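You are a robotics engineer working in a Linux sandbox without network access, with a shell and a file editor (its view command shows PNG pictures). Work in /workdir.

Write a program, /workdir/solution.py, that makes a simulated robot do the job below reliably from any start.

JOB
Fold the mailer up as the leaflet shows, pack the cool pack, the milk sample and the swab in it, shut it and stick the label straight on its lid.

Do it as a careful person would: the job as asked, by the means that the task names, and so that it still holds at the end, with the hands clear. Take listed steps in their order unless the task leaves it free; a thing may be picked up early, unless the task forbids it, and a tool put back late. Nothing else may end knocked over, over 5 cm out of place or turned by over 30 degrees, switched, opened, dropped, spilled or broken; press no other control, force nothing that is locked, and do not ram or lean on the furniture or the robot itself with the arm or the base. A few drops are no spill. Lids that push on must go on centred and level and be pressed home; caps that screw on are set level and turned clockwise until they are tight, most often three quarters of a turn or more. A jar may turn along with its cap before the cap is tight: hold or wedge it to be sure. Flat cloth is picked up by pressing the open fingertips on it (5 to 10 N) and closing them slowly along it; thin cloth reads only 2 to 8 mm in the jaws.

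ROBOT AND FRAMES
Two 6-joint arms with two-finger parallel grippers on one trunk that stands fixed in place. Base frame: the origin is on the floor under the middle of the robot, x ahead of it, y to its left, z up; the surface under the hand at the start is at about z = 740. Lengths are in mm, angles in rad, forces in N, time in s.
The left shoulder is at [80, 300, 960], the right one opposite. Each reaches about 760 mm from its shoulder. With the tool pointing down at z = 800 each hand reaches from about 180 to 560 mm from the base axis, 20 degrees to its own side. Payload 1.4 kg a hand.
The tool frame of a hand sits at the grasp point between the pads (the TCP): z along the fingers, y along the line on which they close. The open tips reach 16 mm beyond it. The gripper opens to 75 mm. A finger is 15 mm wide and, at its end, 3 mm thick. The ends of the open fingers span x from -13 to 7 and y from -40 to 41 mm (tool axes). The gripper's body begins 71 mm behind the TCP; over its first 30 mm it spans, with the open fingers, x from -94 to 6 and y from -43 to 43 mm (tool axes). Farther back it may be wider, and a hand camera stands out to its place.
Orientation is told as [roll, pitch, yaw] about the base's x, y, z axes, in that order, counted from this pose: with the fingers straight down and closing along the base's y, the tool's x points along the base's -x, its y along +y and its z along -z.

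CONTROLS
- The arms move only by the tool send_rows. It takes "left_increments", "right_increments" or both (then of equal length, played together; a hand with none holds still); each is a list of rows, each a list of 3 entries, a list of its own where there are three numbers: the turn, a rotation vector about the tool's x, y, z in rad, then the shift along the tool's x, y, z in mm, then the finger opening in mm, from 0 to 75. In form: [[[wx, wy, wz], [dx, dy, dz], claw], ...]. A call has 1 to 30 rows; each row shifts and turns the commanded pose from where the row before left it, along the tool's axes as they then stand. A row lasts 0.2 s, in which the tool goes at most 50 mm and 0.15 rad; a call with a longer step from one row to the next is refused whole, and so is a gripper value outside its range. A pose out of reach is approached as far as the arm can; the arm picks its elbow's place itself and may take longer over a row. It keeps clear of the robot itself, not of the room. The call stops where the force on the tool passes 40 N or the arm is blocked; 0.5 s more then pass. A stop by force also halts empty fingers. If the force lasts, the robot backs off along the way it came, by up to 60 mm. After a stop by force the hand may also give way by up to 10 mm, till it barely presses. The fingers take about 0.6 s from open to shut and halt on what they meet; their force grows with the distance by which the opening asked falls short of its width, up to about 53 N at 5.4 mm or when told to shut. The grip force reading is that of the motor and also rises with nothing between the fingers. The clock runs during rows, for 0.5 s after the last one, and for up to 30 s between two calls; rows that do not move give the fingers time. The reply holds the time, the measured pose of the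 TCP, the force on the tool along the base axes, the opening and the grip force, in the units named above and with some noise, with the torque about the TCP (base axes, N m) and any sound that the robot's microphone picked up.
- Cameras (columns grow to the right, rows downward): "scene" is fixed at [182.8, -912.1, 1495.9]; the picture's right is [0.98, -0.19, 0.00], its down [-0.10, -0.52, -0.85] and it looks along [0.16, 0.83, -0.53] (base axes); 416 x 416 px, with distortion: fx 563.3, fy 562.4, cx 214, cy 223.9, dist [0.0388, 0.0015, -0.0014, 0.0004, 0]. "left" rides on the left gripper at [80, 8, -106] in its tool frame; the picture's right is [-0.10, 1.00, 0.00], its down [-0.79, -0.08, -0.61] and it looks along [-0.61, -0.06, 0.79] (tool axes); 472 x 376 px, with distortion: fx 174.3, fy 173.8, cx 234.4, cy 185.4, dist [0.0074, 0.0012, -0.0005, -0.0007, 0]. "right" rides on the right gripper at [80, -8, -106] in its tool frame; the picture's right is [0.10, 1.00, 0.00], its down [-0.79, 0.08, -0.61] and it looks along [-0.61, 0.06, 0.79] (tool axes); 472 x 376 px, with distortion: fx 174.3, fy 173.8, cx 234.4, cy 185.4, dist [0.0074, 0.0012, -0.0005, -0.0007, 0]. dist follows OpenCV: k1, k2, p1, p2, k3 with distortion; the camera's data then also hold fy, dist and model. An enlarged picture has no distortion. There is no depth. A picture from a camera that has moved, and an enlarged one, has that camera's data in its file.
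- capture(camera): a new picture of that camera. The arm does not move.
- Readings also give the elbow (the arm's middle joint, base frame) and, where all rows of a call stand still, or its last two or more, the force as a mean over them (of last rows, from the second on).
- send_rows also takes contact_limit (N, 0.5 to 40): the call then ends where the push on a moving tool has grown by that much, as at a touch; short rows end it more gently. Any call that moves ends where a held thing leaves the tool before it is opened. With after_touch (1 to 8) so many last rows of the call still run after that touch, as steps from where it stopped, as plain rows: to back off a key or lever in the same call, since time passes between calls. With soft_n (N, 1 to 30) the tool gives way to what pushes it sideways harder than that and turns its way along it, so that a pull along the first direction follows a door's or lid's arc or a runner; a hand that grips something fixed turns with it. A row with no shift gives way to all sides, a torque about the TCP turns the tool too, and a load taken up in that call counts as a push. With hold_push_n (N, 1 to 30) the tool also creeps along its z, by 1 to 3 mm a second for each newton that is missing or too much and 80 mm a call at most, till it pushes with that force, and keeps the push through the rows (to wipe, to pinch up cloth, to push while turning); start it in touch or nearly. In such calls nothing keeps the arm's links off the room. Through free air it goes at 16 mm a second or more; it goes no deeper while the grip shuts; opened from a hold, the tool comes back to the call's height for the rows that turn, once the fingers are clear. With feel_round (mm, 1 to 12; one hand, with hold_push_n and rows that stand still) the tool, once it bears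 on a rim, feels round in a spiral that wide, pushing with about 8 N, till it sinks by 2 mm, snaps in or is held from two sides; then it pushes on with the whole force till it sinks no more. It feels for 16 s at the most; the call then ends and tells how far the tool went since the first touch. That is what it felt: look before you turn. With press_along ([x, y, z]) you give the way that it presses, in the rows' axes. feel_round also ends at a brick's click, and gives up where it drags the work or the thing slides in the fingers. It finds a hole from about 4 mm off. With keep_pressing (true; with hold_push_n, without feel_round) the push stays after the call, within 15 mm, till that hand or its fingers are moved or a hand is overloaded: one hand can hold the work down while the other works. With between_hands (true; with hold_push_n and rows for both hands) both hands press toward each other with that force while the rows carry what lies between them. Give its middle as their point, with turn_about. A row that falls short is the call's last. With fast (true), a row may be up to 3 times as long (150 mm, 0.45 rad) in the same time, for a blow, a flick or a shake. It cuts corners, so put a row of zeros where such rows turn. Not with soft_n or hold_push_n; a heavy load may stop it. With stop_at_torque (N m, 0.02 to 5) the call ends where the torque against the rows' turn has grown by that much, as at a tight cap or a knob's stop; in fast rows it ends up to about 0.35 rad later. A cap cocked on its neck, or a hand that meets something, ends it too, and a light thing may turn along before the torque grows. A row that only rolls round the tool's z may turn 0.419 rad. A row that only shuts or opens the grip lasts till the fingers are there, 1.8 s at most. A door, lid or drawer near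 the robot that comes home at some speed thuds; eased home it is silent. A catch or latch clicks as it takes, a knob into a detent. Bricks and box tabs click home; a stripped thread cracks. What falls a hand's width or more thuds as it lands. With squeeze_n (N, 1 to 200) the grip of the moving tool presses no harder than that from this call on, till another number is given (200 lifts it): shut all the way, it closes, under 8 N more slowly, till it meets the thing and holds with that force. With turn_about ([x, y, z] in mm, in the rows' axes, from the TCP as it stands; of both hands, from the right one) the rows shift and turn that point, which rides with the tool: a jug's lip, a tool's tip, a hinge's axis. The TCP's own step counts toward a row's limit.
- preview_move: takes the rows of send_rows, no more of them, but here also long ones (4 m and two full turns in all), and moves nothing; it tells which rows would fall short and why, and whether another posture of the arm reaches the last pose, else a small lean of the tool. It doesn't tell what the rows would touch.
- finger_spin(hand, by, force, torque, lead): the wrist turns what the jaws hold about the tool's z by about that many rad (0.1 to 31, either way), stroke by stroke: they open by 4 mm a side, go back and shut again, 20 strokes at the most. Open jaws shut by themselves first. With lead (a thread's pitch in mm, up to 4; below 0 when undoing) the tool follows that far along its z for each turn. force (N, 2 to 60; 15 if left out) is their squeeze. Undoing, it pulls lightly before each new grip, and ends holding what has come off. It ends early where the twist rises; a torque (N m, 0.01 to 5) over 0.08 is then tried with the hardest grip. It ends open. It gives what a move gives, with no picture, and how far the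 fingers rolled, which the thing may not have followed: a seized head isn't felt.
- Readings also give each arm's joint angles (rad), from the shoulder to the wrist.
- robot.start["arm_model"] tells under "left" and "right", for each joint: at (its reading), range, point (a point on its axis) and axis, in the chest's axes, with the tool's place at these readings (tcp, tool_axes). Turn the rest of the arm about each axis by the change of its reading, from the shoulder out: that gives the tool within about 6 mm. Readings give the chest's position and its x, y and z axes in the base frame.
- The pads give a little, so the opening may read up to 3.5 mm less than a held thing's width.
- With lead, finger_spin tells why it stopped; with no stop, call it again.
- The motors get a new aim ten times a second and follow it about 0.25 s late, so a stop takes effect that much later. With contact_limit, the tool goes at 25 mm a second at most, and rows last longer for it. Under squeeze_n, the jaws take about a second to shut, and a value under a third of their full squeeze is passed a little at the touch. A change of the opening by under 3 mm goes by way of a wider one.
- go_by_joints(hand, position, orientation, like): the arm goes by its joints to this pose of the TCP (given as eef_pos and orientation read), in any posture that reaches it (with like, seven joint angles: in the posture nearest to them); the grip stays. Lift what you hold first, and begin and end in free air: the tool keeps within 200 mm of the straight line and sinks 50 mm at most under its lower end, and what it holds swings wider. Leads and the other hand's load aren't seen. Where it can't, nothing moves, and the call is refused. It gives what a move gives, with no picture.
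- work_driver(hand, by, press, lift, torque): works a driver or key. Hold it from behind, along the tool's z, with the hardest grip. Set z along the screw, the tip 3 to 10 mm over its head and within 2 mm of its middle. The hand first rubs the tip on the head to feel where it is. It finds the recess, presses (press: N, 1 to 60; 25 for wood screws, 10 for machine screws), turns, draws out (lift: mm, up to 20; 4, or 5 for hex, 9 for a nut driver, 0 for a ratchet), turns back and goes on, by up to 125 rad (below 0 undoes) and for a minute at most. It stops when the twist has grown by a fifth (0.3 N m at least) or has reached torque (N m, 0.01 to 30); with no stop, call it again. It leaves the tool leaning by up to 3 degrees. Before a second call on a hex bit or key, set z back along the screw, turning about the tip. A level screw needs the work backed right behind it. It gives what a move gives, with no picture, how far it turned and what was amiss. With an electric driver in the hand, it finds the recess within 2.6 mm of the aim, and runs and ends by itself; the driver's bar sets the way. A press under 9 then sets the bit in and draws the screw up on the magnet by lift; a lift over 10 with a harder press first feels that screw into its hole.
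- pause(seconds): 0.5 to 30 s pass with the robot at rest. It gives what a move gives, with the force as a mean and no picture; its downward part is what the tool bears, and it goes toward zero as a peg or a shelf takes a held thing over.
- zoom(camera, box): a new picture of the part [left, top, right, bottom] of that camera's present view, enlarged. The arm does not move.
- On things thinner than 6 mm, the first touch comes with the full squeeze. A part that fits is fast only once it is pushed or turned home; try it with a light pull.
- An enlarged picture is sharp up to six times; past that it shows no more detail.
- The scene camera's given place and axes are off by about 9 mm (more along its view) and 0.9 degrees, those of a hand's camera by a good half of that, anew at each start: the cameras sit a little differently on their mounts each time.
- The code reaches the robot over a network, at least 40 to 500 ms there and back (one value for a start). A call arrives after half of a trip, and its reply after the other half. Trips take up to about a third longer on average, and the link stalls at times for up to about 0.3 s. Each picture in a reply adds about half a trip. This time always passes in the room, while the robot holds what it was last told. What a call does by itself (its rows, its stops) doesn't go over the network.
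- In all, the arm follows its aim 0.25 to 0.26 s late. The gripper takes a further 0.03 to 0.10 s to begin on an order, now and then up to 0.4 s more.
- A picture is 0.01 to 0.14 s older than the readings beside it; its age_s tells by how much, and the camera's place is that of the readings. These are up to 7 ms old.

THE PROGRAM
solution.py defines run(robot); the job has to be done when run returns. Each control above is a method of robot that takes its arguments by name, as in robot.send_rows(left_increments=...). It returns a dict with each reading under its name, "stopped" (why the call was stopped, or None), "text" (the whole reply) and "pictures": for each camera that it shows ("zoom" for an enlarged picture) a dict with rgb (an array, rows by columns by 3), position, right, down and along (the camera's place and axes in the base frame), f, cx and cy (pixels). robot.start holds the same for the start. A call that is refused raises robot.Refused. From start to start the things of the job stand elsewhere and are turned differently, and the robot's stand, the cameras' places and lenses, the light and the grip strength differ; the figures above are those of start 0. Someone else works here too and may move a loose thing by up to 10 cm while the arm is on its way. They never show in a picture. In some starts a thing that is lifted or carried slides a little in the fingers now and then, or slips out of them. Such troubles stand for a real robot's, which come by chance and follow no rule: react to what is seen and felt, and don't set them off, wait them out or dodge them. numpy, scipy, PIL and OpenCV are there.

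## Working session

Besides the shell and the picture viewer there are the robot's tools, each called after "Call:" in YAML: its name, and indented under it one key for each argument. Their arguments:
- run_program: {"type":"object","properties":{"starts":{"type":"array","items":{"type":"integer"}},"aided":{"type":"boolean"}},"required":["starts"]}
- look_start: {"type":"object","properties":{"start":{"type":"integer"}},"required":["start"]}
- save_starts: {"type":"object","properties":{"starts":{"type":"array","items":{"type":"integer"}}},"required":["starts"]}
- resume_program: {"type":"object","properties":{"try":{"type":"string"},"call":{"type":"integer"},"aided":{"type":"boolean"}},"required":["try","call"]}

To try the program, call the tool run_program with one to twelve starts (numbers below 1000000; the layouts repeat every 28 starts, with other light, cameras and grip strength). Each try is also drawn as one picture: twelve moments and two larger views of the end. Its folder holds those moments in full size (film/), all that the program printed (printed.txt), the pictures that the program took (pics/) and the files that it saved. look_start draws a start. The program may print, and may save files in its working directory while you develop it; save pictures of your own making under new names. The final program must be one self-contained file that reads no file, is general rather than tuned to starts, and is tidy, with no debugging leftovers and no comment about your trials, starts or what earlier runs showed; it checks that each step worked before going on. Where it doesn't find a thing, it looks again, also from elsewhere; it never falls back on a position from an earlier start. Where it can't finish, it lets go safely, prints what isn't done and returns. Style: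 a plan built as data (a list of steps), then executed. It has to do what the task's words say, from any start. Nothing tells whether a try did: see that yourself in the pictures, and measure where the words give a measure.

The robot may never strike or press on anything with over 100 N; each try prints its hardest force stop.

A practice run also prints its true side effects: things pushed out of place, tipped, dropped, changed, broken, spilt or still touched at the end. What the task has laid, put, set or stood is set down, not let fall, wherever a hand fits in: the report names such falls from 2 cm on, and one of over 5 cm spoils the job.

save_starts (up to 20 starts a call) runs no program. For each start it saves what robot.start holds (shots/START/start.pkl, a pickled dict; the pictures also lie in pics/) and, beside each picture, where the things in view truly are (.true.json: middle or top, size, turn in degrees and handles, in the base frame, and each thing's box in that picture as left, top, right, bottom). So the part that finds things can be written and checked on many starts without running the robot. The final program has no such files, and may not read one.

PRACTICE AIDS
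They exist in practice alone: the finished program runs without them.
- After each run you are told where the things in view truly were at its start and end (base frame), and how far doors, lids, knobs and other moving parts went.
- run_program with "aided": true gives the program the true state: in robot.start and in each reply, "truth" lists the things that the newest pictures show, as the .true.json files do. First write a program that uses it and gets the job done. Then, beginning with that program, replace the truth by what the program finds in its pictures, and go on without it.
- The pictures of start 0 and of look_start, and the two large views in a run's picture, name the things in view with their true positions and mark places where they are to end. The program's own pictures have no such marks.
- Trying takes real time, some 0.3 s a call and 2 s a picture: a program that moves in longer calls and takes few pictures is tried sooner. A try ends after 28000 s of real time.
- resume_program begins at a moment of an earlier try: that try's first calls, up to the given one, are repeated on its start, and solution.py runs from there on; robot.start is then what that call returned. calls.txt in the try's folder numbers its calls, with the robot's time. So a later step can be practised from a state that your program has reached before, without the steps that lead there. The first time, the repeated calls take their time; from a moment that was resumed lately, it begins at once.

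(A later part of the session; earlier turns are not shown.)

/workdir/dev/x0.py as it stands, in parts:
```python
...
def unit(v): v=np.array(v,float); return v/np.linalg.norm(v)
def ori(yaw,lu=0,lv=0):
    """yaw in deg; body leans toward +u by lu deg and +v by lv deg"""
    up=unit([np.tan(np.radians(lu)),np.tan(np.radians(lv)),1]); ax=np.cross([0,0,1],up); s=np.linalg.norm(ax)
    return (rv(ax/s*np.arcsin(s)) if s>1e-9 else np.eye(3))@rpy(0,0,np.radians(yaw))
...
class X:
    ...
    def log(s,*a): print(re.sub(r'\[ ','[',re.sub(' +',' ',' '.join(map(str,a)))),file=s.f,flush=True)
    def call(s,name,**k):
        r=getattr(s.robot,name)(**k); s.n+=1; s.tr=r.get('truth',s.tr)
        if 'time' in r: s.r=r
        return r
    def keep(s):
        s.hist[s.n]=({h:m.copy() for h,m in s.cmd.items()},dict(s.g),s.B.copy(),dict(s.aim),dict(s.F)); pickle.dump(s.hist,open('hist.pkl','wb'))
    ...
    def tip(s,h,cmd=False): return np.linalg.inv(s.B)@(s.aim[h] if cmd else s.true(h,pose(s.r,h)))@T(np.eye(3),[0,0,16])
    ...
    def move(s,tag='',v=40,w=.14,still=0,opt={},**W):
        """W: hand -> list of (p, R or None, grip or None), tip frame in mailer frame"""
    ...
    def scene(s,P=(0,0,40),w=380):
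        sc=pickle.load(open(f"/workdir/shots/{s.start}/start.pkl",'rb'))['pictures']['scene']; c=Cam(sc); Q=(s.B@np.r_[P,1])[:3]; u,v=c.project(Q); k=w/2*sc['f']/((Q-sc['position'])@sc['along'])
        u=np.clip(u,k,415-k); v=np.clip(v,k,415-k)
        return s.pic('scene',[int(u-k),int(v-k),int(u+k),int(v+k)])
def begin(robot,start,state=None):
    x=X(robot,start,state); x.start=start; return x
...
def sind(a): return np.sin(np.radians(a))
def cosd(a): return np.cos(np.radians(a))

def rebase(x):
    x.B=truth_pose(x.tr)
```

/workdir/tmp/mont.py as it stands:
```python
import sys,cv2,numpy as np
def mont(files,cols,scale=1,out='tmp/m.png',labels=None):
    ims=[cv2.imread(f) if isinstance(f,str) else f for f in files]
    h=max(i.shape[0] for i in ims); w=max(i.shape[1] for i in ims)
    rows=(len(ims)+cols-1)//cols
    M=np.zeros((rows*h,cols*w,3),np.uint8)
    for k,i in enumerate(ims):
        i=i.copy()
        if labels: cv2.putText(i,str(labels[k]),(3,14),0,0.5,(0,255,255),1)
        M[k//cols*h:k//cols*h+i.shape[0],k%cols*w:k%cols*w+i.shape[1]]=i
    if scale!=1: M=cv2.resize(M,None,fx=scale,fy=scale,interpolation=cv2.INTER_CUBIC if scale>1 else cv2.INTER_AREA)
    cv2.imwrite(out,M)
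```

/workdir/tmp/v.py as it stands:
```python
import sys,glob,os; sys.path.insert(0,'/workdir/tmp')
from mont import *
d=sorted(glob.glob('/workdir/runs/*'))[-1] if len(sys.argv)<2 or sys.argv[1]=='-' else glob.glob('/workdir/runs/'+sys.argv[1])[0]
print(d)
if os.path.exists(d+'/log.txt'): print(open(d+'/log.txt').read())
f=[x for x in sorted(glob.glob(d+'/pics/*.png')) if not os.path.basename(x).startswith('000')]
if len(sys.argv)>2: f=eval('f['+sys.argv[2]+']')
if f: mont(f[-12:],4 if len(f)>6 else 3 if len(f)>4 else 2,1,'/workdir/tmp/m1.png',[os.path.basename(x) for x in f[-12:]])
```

View /workdir/tmp/m1.png

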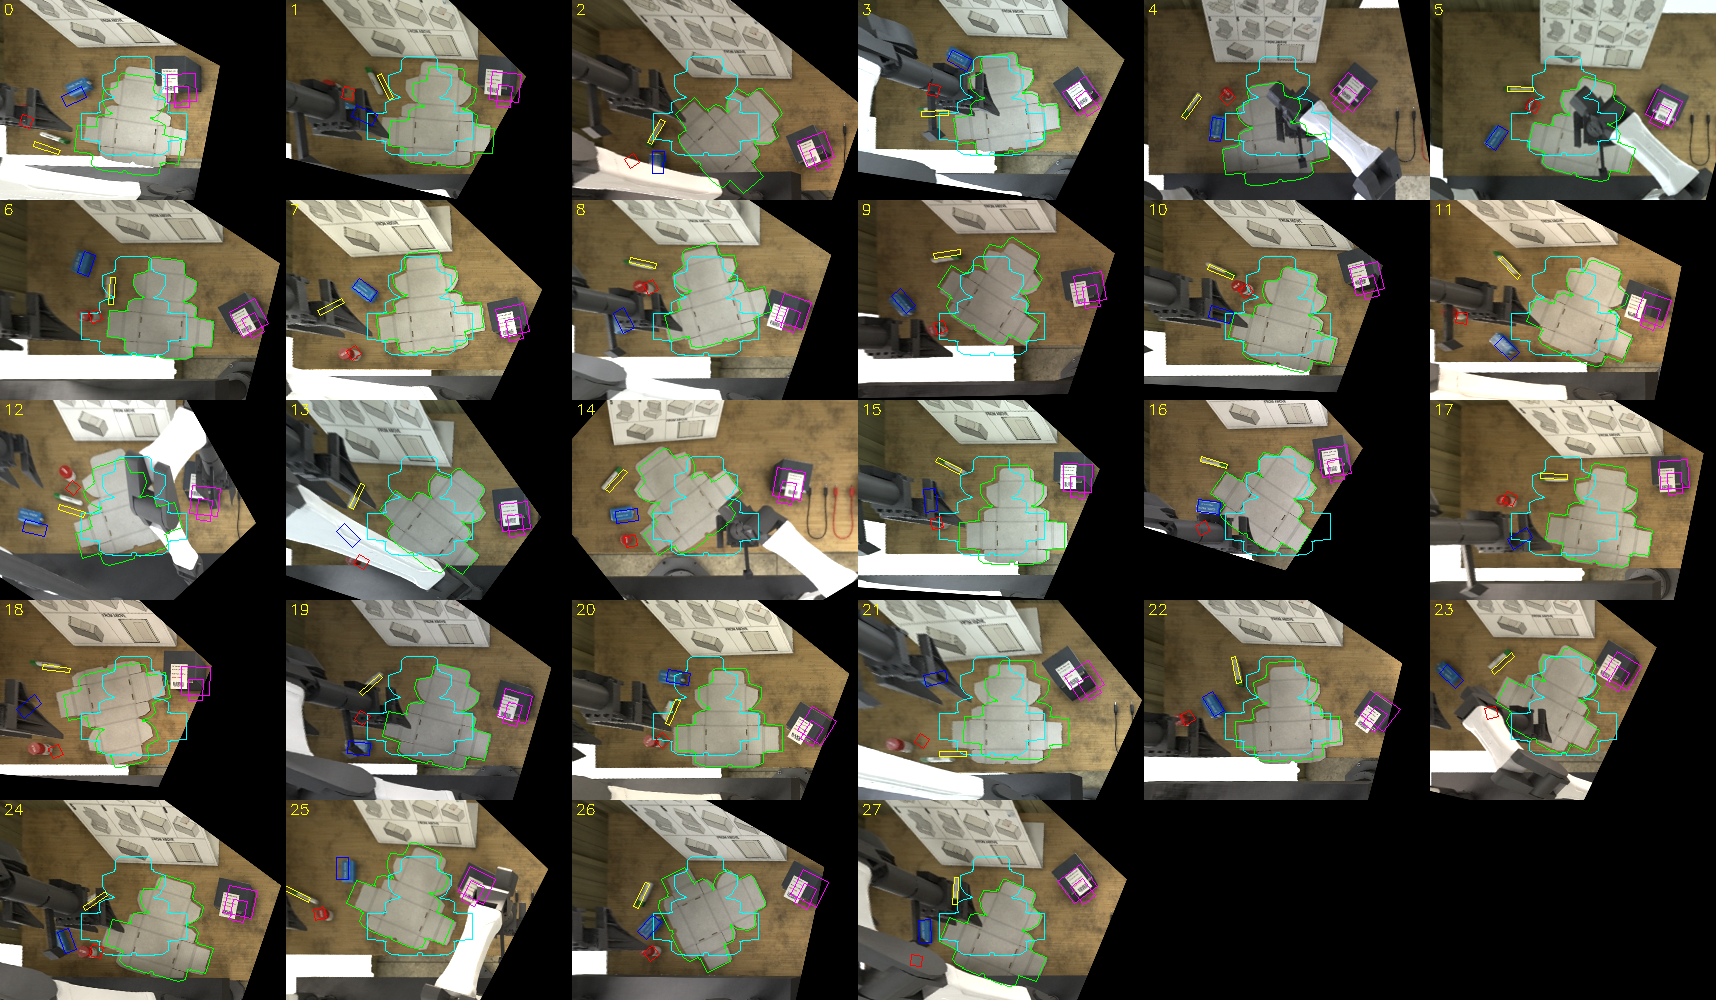

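```bash
cd /workdir; cat > dev/x1.py <<'EOF'
from x0 import *
A=lambda *a:np.array(a,float)
Z=A(0,0,0); UP=A(0,0,1)
HAND={1:'left',-1:'right'}
def go(x,h,tag,W,**k): return x.move(tag,**{h:W},**k)
def sync(x):
    for h in SIDE:
        x.call('go_by_joints',hand=h,position=[v+d for v,d in zip(x.r[h+'_eef_pos'],[0,0,-2])],orientation=[0,0,0]) if 0 else None
def ang(x,n):
    t=[t for t in x.tr if t['name']=='mailer '+n]; return t[0]['now'] if t else None
def hold(x,h,p,O,F=(0,0,-25),z=60):
    p=A(*p); go(x,h,'tohold',[(A(p[0],p[1],max(z,x.tip(h,True)[2,3])),O,0,Z),(p+[0,0,12],)],v=25)
    go(x,h,'hold',[(p,),(p,None,None,[0,0,-8]),(p-[0,0,2],None,None,F)],v=6)
def leave(x,h,z=90):
    p=x.tip(h,True)[:3,3]; go(x,h,'leave',[(p+[0,0,2],None,None,Z),(A(p[0],p[1],z),)],v=25)
def park(x,h):
    s=SIDE[h]; go(x,h,'park',[(A(-40,230*s,140),ori(0,0,0),None,Z)],v=35)
def drag(x,goal):
    G=np.linalg.inv(x.B)@goal; P={h:A(0,110*s,2.5) for h,s in SIDE.items()}; O={h:ori(0,0,10*s) for h,s in SIDE.items()}
    x.move('pre',**{h:[(P[h]+[0,0,50],O[h],0),(P[h]+[0,0,10],)] for h in SIDE})
    x.move('press',v=6,**{h:[(P[h],),(P[h],None,None,[0,0,-6])] for h in SIDE})
    Q={h:(G@np.r_[P[h],1])[:3] for h in SIDE}
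    x.move('drag',v=8,**{h:[(P[h],None,None,unit(Q[h]-P[h])*3+[0,0,-6]),(Q[h],G[:3,:3]@O[h]),(Q[h],None,None,Z),(Q[h]+[0,0,60],)] for h in SIDE})
    rebase(x); x.log('B',x.B[:3,3],np.degrees(np.arctan2(x.B[1,0],x.B[0,0])))
def ratchet(x,h,H,e,r,O,hs,N=10,half=2.5):
    """H: point on the hinge (z=0), e: outward; the finger's face stands `half` before its centre"""
    E=H+e*r; out=E+e*(half+6)
    go(x,h,'down',[(out+UP*max(20,x.tip(h,True)[2,3]),O,0,Z),(out+UP*10,)],v=25); go(x,h,'down',[(out+UP,)],v=6)
    P=lambda z:(H+e*(np.sqrt(r*r-z*z)+half-4.5*(1-z/r))+UP*z,O,0,-e*N*max(.25,1-z/r*1.1))
    for z in hs:
        go(x,h,'in',[(E+e*(half+1.5)+UP*.5,O,0,-e-3*UP),(E+e*(half-4.5)+UP*.5,O,0,-e*N-2*UP)],v=4)
        go(x,h,f'up{z}',[P(k) for k in np.linspace(0,z,5)[1:]],v=4)
        back=H+e*(np.sqrt(r*r-z*z/9)+half+2)+UP*z/3
        go(x,h,'dn',[P(k) for k in np.linspace(z,z/3,3)[1:]]+[(back,O,0,Z),(out+UP,)],v=5)
def servo(x,h,tag,p,O,F,d,n=2):
    """push along d until the measured tip has reached p"""
    q=p.copy()
    for i in range(n):
        e=(p-x.tip(h)[:3,3])@d
        if abs(e)<.8: break
        q=q+d*e; go(x,h,tag,[(q,O,None,F)],v=6,still=1)
def overfold(x,h,H,e,r,Ofn,a0,peak,T,rc=43,half=2.5,shift=None):
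    def P(a,f=1):
        d=e*cosd(a)+UP*sind(a); n=-e*sind(a)+UP*cosd(a)
        edge=H+UP*1.4+d*r-1.4*n+e*(half+2.5)-UP*(r-rc); face=H+UP*1.4+d*rc-(1.4-.5*T)*n+e*half
        w=np.clip((a-70)/25,0,1); Fd=n if a>60 else unit(n-e*.5)
        return (edge*(1-w)+face*w,Ofn(a),0,Fd*T*f*(13+.25*a)/47),n
    p0=P(a0)[0][0]; go(x,h,'to',[(p0+e*8,Ofn(a0),0,Z)],v=10)
    go(x,h,'arc',[P(a)[0] for a in np.linspace(a0,peak,int((peak-a0)/8))],v=8,still=1)
    (p,O,_,F),n=P(peak); servo(x,h,'servo',p,O,F,n)
    go(x,h,'back',[P(a,0)[0] for a in np.linspace(peak,peak*.75-25,6)],v=10)
def front_wall(x):
    hold(x,'left',(45,10,2.5),ori(0,0,25),(-3,0,-25))
    H=A(-59,-35,0); e=A(-1,0,0)
    ratchet(x,'right',H,e,61,ori(90,-2,0),[10,22,46])
    overfold(x,'right',A(-59,-60,0),e,61,lambda a:ori(90,0,-np.clip((a-30)/3,0,25)),28,130,3.3)
    leave(x,'right'); rebase(x)
def back_ear(x,s):
    h,k=HAND[s],HAND[-s]
    hold(x,k,(80,-45*s,2.5),ori(0,-10,-25*s),(0,4*s,-25))
    H=A(85,87.6*s,0); e=A(0,s,0)
    ratchet(x,h,H,e,56,ori(0,0,3*s),[10,21,42])
    overfold(x,h,H,e,56,lambda a:ori(0,0,s*np.clip((a-30)/4,3,22)),28,130,1.2,rc=40)
    leave(x,h); leave(x,k); rebase(x)
EOF
cat > solution.py <<'EOF'
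import sys; sys.path.insert(0,'/workdir/dev')
from x1 import *
def run(robot):
    x=begin(robot,22)
    drag(x,T(np.eye(3),[360,10,740]))
    front_wall(x); leave(x,'left'); x.scene()
    back_ear(x,1)
    back_ear(x,-1)
    x.scene()
EOF
```

```text
(no output)
```

Call:
run_program:
  starts: [22]
  aided: true

```text
start 22: the program ran to its end; ended at 143 s after 61 calls; force stops 0; side effects: none; picture: runs/020_start22/film.png
truly, at the start (base frame, mm): mailer middle [349.0, -43.0, 741.0], turned -87.0 degrees; cool pack middle [464.0, 271.0, 750.0], turned -148.0 degrees; mailer inside top [353.0, -42.0, 743.0], turned -87.0 degrees; milk sample middle [408.0, 379.0, 757.0], turned -151.0 degrees; swab middle [607.0, 174.0, 748.0], turned -168.0 degrees; label middle [401.0, -408.0, 815.0], turned -126.0 degrees; mailer left inner wall middle [339.0, 146.0, 741.0], turned to 0.0 degrees (shut 90.0, open 0.0); mailer front wall middle [260.0, -47.0, 741.0], turned to -0.0 degrees (shut 90.0, open 0.0); mailer left wall top middle [341.0, 113.0, 741.0], turned to 0.0 degrees (shut 90.0, open 0.0); mailer right front ear middle [267.0, -161.0, 741.0], turned to -0.0 degrees (shut 90.0, open 0.0); mailer left outer wall middle [343.0, 79.0, 741.0], turned to -0.0 degrees (shut 90.0, open 0.0); mailer left front ear middle [255.0, 66.0, 741.0], turned to -0.0 degrees (shut 90.0, open 0.0); mailer left back ear middle [431.0, 76.0, 741.0], turned to 0.0 degrees (shut 90.0, open 0.0); mailer right outer wall middle [355.0, -164.0, 741.0], turned to -0.0 degrees (shut 90.0, open 0.0); mailer right wall top middle [357.0, -198.0, 741.0], turned to 0.0 degrees (shut 90.0, open 0.0); mailer back wall middle [439.0, -38.0, 741.0], turned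 to -0.0 degrees (shut 90.0, open 0.0)
truly, at the end (base frame, mm): mailer middle [360.0, 0.0, 742.0], turned -88.0 degrees; cool pack middle [464.0, 271.0, 750.0], turned -148.0 degrees; mailer inside top [364.0, 0.0, 743.0], turned -88.0 degrees; milk sample middle [408.0, 379.0, 757.0], turned -151.0 degrees; swab middle [607.0, 174.0, 748.0], turned -168.0 degrees; label middle [401.0, -408.0, 815.0], turned -126.0 degrees; mailer right back ear middle [451.0, -95.0, 765.0], turned to 65.9 degrees (shut 90.0, open 0.0); mailer left back ear middle [444.0, 101.0, 765.0], turned to 64.7 degrees (shut 90.0, open 0.0); mailer back wall middle [449.0, 3.0, 741.0], turned to 0.0 degrees (shut 90.0, open 0.0); mailer right outer wall middle [364.0, -122.0, 742.0], turned to 0.1 degrees (shut 90.0, open 0.0); mailer right lid wing middle [542.0, -96.0, 742.0], turned to 0.1 degrees (shut 90.0, open 0.0); mailer right wall top middle [365.0, -156.0, 742.0], turned to 0.0 degrees (shut 90.0, open 0.0); mailer left outer wall middle [355.0, 121.0, 742.0], turned to 0.3 degrees (shut 90.0, open 0.0); mailer left lid wing middle [534.0, 108.0, 742.0], turned to 0.1 degrees (shut 90.0, open 0.0); mailer lid middle [537.0, 6.0, 742.0], turned to 0.0 degrees (shut 90.0, open 0.0); mailer right inner wall middle [366.0, -189.0, 742.0], turned to -0.0 degrees (shut 90.0, open 0.0)
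truly, parts that move: mailer left inner wall turns from 90 (shut) to 0 (open) degrees: 0 at the start, 0 to 0 on the way, -0 at the end; mailer front wall turns from 90 (shut) to 0 (open) degrees: -0 at the start, -0.1 to 7.7 on the way, -0 at the end; mailer left wall top turns from 90 (shut) to 0 (open) degrees: 0 at the start, 0 to 0.1 on the way, 0 at the end; mailer right front ear turns from 90 (shut) to 0 (open) degrees: -0 at the start, -0 to -0 on the way, 0 at the end; mailer left outer wall turns from 90 (shut) to 0 (open) degrees: -0 at the start, -0 to 0.4 on the way, 0.3 at the end; mailer left front ear turns from 90 (shut) to 0 (open) degrees: -0 at the start, -0 to -0 on the way, 0 at the end; mailer left back ear turns from 90 (shut) to 0 (open) degrees: 0 at the start, 0 to 125.9 on the way, 64.7 at the end; mailer right outer wall turns from 90 (shut) to 0 (open) degrees: -0 at the start, -0 to 0.1 on the way, 0.1 at the end
```

```bash
cd /workdir; python tmp/v.py | cut -c1-200
```

```text
/workdir/runs/020_start22
1 pre l[1.5 109.2 12.5] e[1.5 -0.8 0. ] F[2 -1 -2][0 0 1] g0.0 r[0.7 -109.1 13.7] e[0.7 0.9 1.2] F[3 1 -3][0 0 -2] g0.0 | M[0 0 1] y-0 t0 
2 press l[0.7 110.8 1.5] e[0.7 0.8 -1. ] F[-2 1 -6][0 0 -4] g0.0 r[0.2 -110.3 1.7] e[0.2 -0.3 -0.8] F[4 1 -8][0 0 -4] g0.0 | M[0 0 1] y-0 t0 
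3 drag l[18.7 161.5 62.1] e[-0.8 -0.3 -0.4] F[-3 2 1][0 0 1] g0.0 r[7.6 -57.7 60.5] e[-0.3 0.1 -2. ] F[0 0 2][1 -1 4] g0.0 | M[11 44 2] y-3 t0 
B [357.9 2. 740. ] 0.4047836860758129
4 tohold l[44.8 10.7 15.4] e[-0.2 0.7 0.9] F[-1 0 -2][0 -1 -2] g0.0 | M[0 0 2] y-0 t0 
5 hold l[38.7 16.3 -5.2] e[-6.3 6.3 -5.7] F[-2 -2 -27][-2 1 -21] g0.0 | M[0 0 1] y-0 t0 
6 down r[-129.9 -33.4 11.9] e[-1.4 1.6 1.9] F[2 3 -3][1 -1 -5] g0.0 | M[0 0 1] y-0 t0 
7 down r[-129.3 -33.7 2.4] e[-0.8 1.3 1.4] F[1 0 -2][1 0 -3] g0.0 | M[0 0 1] y-0 t0 
8 in r[-118.3 -32.7 0.8] e[-0.3 2.3 0.3] F[10 -4 -4][10 0 -3] g0.0 | M[0 0 1] y1 t0 
9 up10 r[-117.8 -33. 9.8] e[0.1 2. -0.2] F[6 -3 3][8 -1 0] g0.0 | M[1 -1 2] y1 t0 fw=8
10 dn r[-130.3 -34.5 2.1] e[-1.8 0.5 1.1] F[-2 -1 0][1 -1 -3] g0.0 | M[1 -1 1] y1 t0 fw=1
11 in r[-117.1 -32.8 -0.3] e[0.9 2.2 -0.8] F[11 2 -2][10 0 -1] g0.0 | M[2 -1 1] y2 t0 
12 up22 r[-96.1 -29.2 23.8] e[19.4 5.8 1.8] F[1 0 1][1 0 1] g0.0 | M[2 -1 1] y2 t0 
13 dn r[-127.4 -34.8 2.5] e[1.1 0.2 1.5] F[0 1 -2][0 0 -2] g0.0 | M[2 -1 1] y2 t0 
14 in r[-116.2 -33.2 0.2] e[1.8 1.8 -0.3] F[14 5 -2][9 -1 -2] g0.0 | M[2 -1 1] y2 t0 
15 up46 r[-91. -32. 47.6] e[9.5 3. 1.6] F[3 3 0][0 0 -2] g0.0 | M[3 -1 1] y2 t0 
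16 dn r[-127.9 -34.9 2.1] e[0.6 0.1 1.1] F[0 1 -2][0 0 -2] g0.0 | M[2 -2 1] y2 t0 
17 to r[-126.4 -59.6 10.2] e[0.1 0.4 -0.6] F[-1 -3 1][0 0 1] g0.0 | M[2 -2 1] y2 t0 
18 arc r[-23.2 -58.5 36.1] e[10.5 1.5 1.9] F[2 0 1][1 1 -2] g0.0 | M[2 -2 1] y2 t0 
19 servo r[-27. -58.8 39.1] e[11.9 1.2 0.5] F[-3 -1 2][0 0 2] g0.0 | M[2 -2 1] y2 t0 
20 servo r[-29.6 -59.2 39.7] e[10.7 0.8 -0.1] F[-2 -1 0][0 0 3] g0.0 | M[2 -2 1] y2 t0 
21 back r[-82.2 -59.2 41.4] e[0.5 0.8 0.1] F[-3 -2 0][0 0 -1] g0.0 | M[2 -2 1] y2 t0 
22 leave r[-83. -60.7 88.3] e[-0.2 -0.7 -1.7] F[0 0 4][0 0 3] g0.0 | M[2 -2 1] y2 t0 
23 leave l[40.7 9.9 90.1] e[-2.2 -0.5 0.1] F[3 -3 0][0 0 0] g0.0 | M[0 0 2] y0 t0 
24 pic scene M[0 0 2] y0 t0 
25 tohold r[80. -44.8 15.9] e[-0. 0.2 1.4] F[5 2 -2][0 1 -1] g0.0 | M[0 0 2] y0 t0 
26 hold r[75.2 -45.4 -1.6] e[-4.8 -0.4 -2.1] F[-1 4 -28][1 3 -23] g0.0 | M[0 0 2] y0 t0 
27 down l[85.2 152.2 9.8] e[0.2 0.1 -0.2] F[1 1 -1][0 0 0] g0.0 | M[0 0 2] y0 t0 
28 down l[84.7 153.1 1.6] e[-0.3 1. 0.6] F[1 0 -1][0 0 -1] g0.0 | M[0 0 2] y0 t0 
29 in l[84.9 138.5 0.6] e[-0.1 -3.1 0.1] F[6 -13 -2][0 -9 -2] g0.0 | M[0 0 2] y0 t0 
30 up10 l[85.1 139. 8.1] e[0.1 -2.5 -1.9] F[-2 -6 1][0 -7 2] g0.0 | M[0 0 2] y0 t0 lbe=8
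31 dn l[84.5 151.4 0.3] e[-0.5 -0.7 -0.7] F[3 -1 -2][0 0 1] g0.0 | M[0 0 2] y0 t0 lbe=1
32 in l[86.2 138.8 0.4] e[1.2 -2.8 -0.1] F[8 -13 -3][0 -9 -2] g0.0 | M[0 0 2] y0 t0 lbe=1
33 up21 l[86.1 136.3 20.7] e[1.1 -2.9 -0.3] F[-4 -3 0][-1 -5 0] g0.0 | M[0 0 2] y0 t0 lbe=22
34 dn l[84.2 153.1 0.7] e[-0.8 1. -0.3] F[-1 -1 0][0 0 -1] g0.0 | M[0 0 2] y0 t0 lbe=8
35 in l[84.8 138.7 0.5] e[-0.2 -2.9 -0. ] F[3 -13 -3][0 -9 -3] g0.0 | M[0 0 2] y0 t0 lbe=7
36 up42 l[85.4 121.8 40.6] e[0.4 -4.2 -1.4] F[2 -1 1][0 -1 2] g0.0 | M[0 0 2] y0 t0 lbe=52
37 dn l[84.9 151.9 2.2] e[-0.1 -0.2 1.2] F[0 0 -2][0 0 -2] g0.0 | M[0 0 2] y0 t0 lbe=19
38 to l[84.5 151.9 8.4] e[-0.5 1.2 -2. ] F[2 0 3][0 0 2] g0.0 | M[0 0 2] y0 t0 lbe=19
39 arc l[83.9 65.6 32.3] e[-1.1 0.6 -0.3] F[4 -3 -1][0 -1 0] g0.0 | M[0 0 2] y0 t0 lbe=126
40 back l[85. 109.8 38.3] e[-0. -0.2 -0.2] F[0 1 0][0 0 0] g0.0 | M[0 0 2] y0 t0 lbe=70
41 leave l[84.8 110.2 86.3] e[-0.2 0.2 -3.7] F[1 0 2][0 1 4] g0.0 | M[0 0 2] y0 t0 lbe=65
42 leave r[79.2 -44.5 90.5] e[-0.8 0.5 0.5] F[-3 -1 2][0 0 0] g0.0 | M[0 0 2] y0 t0 lbe=65
43 tohold l[79.5 45.2 14.4] e[-0.5 0.2 -0.1] F[3 -2 -3][0 0 1] g0.0 | M[0 0 2] y-0 t0 lbe=65
44 hold l[74.4 47.6 -3.1] e[-5.6 2.6 -3.6] F[-1 -5 -27][0 -3 -23] g0.0 | M[0 0 2] y-0 t0 lbe=65
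45 down r[84.9 -151.1 11.3] e[-0.1 1. 1.3] F[5 1 -1][0 0 -1] g0.0 | M[0 0 2] y-0 t0 lbe=65
46 down r[84.8 -150.6 2.1] e[-0.2 1.5 1.1] F[0 0 -2][0 0 -1] g0.0 | M[0 0 2] y-0 t0 lbe=65
47 in r[85.3 -139.3 0.9] e[0.3 2.3 0.4] F[6 13 -4][0 9 -2] g0.0 | M[0 0 2] y-0 t0 lbe=65
48 up10 r[85.6 -139.5 10.3] e[0.6 2. 0.3] F[-9 5 2][0 8 0] g0.0 | M[0 0 2] y-0 t0 rbe=9 lbe=65
49 dn r[83.8 -149.4 1.3] e[-1.2 2.7 0.3] F[-8 -3 -1][0 -1 0] g0.0 | M[0 0 2] y-0 t0 rbe=1 lbe=65
50 in r[84. -139.5 1.2] e[-1. 2.1 0.7] F[-5 10 -4][0 9 -3] g0.0 | M[0 0 2] y-0 t0 rbe=1 lbe=65
51 up21 r[84.2 -138.1 19.9] e[-0.8 1.1 -1.1] F[-4 3 1][0 5 2] g0.0 | M[0 0 2] y-0 t0 rbe=20 lbe=65
52 dn r[84.7 -150.4 1.9] e[-0.3 1.7 0.9] F[0 0 -1][0 0 -1] g0.0 | M[0 0 2] y-0 t0 rbe=6 lbe=65
53 in r[84. -139.5 1.2] e[-1. 2.1 0.7] F[-1 12 -4][0 9 -3] g0.0 | M[0 0 2] y-0 t0 rbe=6 lbe=65
54 up42 r[84.4 -122.4 41.3] e[-0.6 3.6 -0.7] F[2 3 0][1 1 2] g0.0 | M[0 0 2] y-0 t0 rbe=52 lbe=65
55 dn r[85.1 -151.1 2.1] e[0.1 1. 1.1] F[-3 -1 -2][0 0 -1] g0.0 | M[0 0 2] y-0 t0 rbe=18 lbe=65
56 to r[84.7 -150.9 9.1] e[-0.3 -0.2 -1.3] F[1 0 4][1 0 2] g0.0 | M[0 0 2] y-0 t0 rbe=18 lbe=65
57 arc r[85.1 -63.9 33.8] e[0.1 1.1 1.2] F[-1 1 -2][0 1 -1] g0.0 | M[0 0 2] y-0 t0 rbe=128 lbe=65
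58 back r[84.8 -108.6 39. ] e[-0.2 1.3 0.6] F[8 3 -1][0 0 0] g0.0 | M[0 0 2] y-0 t0 rbe=71 lbe=65
59 leave r[83.8 -109. 89.2] e[-1.2 1. -0.8] F[-4 -2 1][0 -1 1] g0.0 | M[0 0 2] y-0 t0 lbe=65 rbe=66
60 leave l[78.8 44.8 88.7] e[-1.2 -0.2 -1.3] F[0 0 3][0 1 0] g0.0 | M[0 0 2] y-0 t0 rbe=66 lbe=65
61 pic scene M[0 0 2] y-0 t0 rbe=66 lbe=65
```

```bash
cd /workdir; ls; ls dev tmp runs; cat solution.py; cat dev/base0.py
```

```text
dev
pics
runs
shots
solution.py
start0
tmp
dev:
__pycache__
base0.py
cal0.py
calib.pkl
vis0.py
x0.py
x1.py

runs:
002_start1
004_start5
005_start15
006_start14
006_start15
007_start10
007_start12
007_start19
007_start22
008_start10
008_start12
008_start19
008_start22
009_start10
010_start10
011_start22
012_start10
012_start12
012_start22
013_start12
013_start22
014_start12
014_start22
015_start12
015_start22
016_start12
016_start22
017_start12
017_start22
018_start12
018_start22
019_start12
019_start22
020_start22

tmp:
a.py
b.py
blank.png
c.py
cal.pkl
d.py
e.py
k.py
lay.py
layouts.pkl
m1.png
m2.png
mont.py
v.py
import sys; sys.path.insert(0,'/workdir/dev')
from x1 import *
def run(robot):
    x=begin(robot,22)
    drag(x,T(np.eye(3),[360,10,740]))
    front_wall(x); leave(x,'left'); x.scene()
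    back_ear(x,1)
    back_ear(x,-1)
    x.scene()
import numpy as np, cv2, time
from scipy.spatial.transform import Rotation as Rot
R0=np.diag([-1.,1,-1])
def rv(v): return Rot.from_rotvec(np.asarray(v,float)).as_matrix()
def logR(R): return Rot.from_matrix(R).as_rotvec()
def rpy(r,p,y): return Rot.from_euler('xyz',[r,p,y]).as_matrix()@R0
def T(R,p):
    M=np.eye(4); M[:3,:3]=R; M[:3,3]=p; return M
def pose(r,h): return T(rpy(*r[h+'_orientation']),r[h+'_eef_pos'])
def rows(A,B,g,v=25.,w=0.12,n=None):
    d=B[:3,3]-A[:3,3]; a=logR(A[:3,:3].T@B[:3,:3])
    n=n or max(1,int(np.ceil(max(np.linalg.norm(d)/v,np.linalg.norm(a)/w))))
    out=[];R=A[:3,:3]
    for i in range(n):
        out.append([list(map(float,a/n)),list(map(float,R.T@d/n)),float(g)]); R=R@rv(a/n)
    return out
def err(A,B):
    return np.round(B[:3,3]-A[:3,3],1), np.round(np.degrees(logR(B[:3,:3]@A[:3,:3].T)),2)

def fk(model,q):
    M=T(np.array(model['tool_axes']).T,np.array(model['tcp'])+[0,0,960.])
    for i in range(6,-1,-1):
        a=np.array(model['axis'][i]); 
        if not a.any(): continue
        R=rv(a/np.linalg.norm(a)*(q[i]-model['at'][i])); p=np.array(model['point'][i])+[0,0,960.]
        M=T(R,p-R@p)@M
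    return M

SIDE={'left':1.,'right':-1.}
FORE=np.hypot(245,60); FA=np.arctan2(60,245)
QLO=np.array([-2.583,-1.536,0.035,-1.536,0.035,-2.059]); QHI=np.array([3.019,2.059,3.054,1.536,3.107,2.059])
def ik(h,M):
    """six joint angles (as read), and the least margin to a limit"""
    s=SIDE[h]; x,z=M[:3,0],M[:3,2]
    W=M[:3,3]-166.3*z-44*x
    az=np.arctan2(W[1]-300*s,W[0]-60); er=np.array([np.cos(az),np.sin(az),0]); et=np.array([-er[1],er[0],0])
    side=np.arcsin(np.clip(z@et,-1,1)); pitch=np.arctan2(z@er,z[2])%(2*np.pi)
    d=np.array([np.sin(pitch),np.cos(pitch)])
    P=np.array([np.hypot(W[0]-60,W[1]-300*s)-20,W[2]-960])-74*d
    L=np.linalg.norm(P); c=(L*L-264**2-FORE**2)/(2*264*FORE)
    if abs(c)>1: return None,-(abs(c)-1)-0.2
    e=np.arccos(c); q2=np.arctan2(P[0],P[1])-np.arctan2(FORE*np.sin(e),264+FORE*np.cos(e))
    q4=e+FA; q5=pitch-q2-q4
    x0=np.cos(pitch)*er-np.sin(pitch)*np.array([0,0,1.]); y0=np.cross(z,x0)
    roll=np.arctan2(x@y0,x@x0)
    q=np.array([-s*az,q2,q4,q5,np.pi/2+s*side,-s*roll])
    return q,min((q-QLO).min(),(QHI-q).min(),e-0.05)

def Rx(a): c,s=np.cos(a),np.sin(a); return np.array([[1,0,0],[0,c,-s],[0,s,c]])
def Ry(a): c,s=np.cos(a),np.sin(a); return np.array([[c,0,s],[0,1,0],[-s,0,c]])
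def Rz(a): c,s=np.cos(a),np.sin(a); return np.array([[c,-s,0],[s,c,0],[0,0,1]])
def chain(h,q):
    s=SIDE[h]; R1=Rz(-s*q[0]); p1=np.array([60,300*s,960.]); p2=p1+R1[:,0]*20
    R2=R1@Ry(q[1]); p3=p2+R2[:,2]*264
    R3=R2@Ry(q[2]); p4=p3+R3@[-60,0,245]
    R4=R3@Ry(q[3]); p5=p4+R4[:,2]*74
    R5=R4@Rx(-s*(q[4]-np.pi/2)); R6=R5@Rz(-s*q[5])
    M=T(R6,p5+R6@[44,0,166.3])
    return M,np.array([p1,p2,p3,p4,p5,p5]),np.array([-s*R1[:,2],R1[:,1],R1[:,1],R1[:,1],-s*R4[:,0],-s*R6[:,2]])
```

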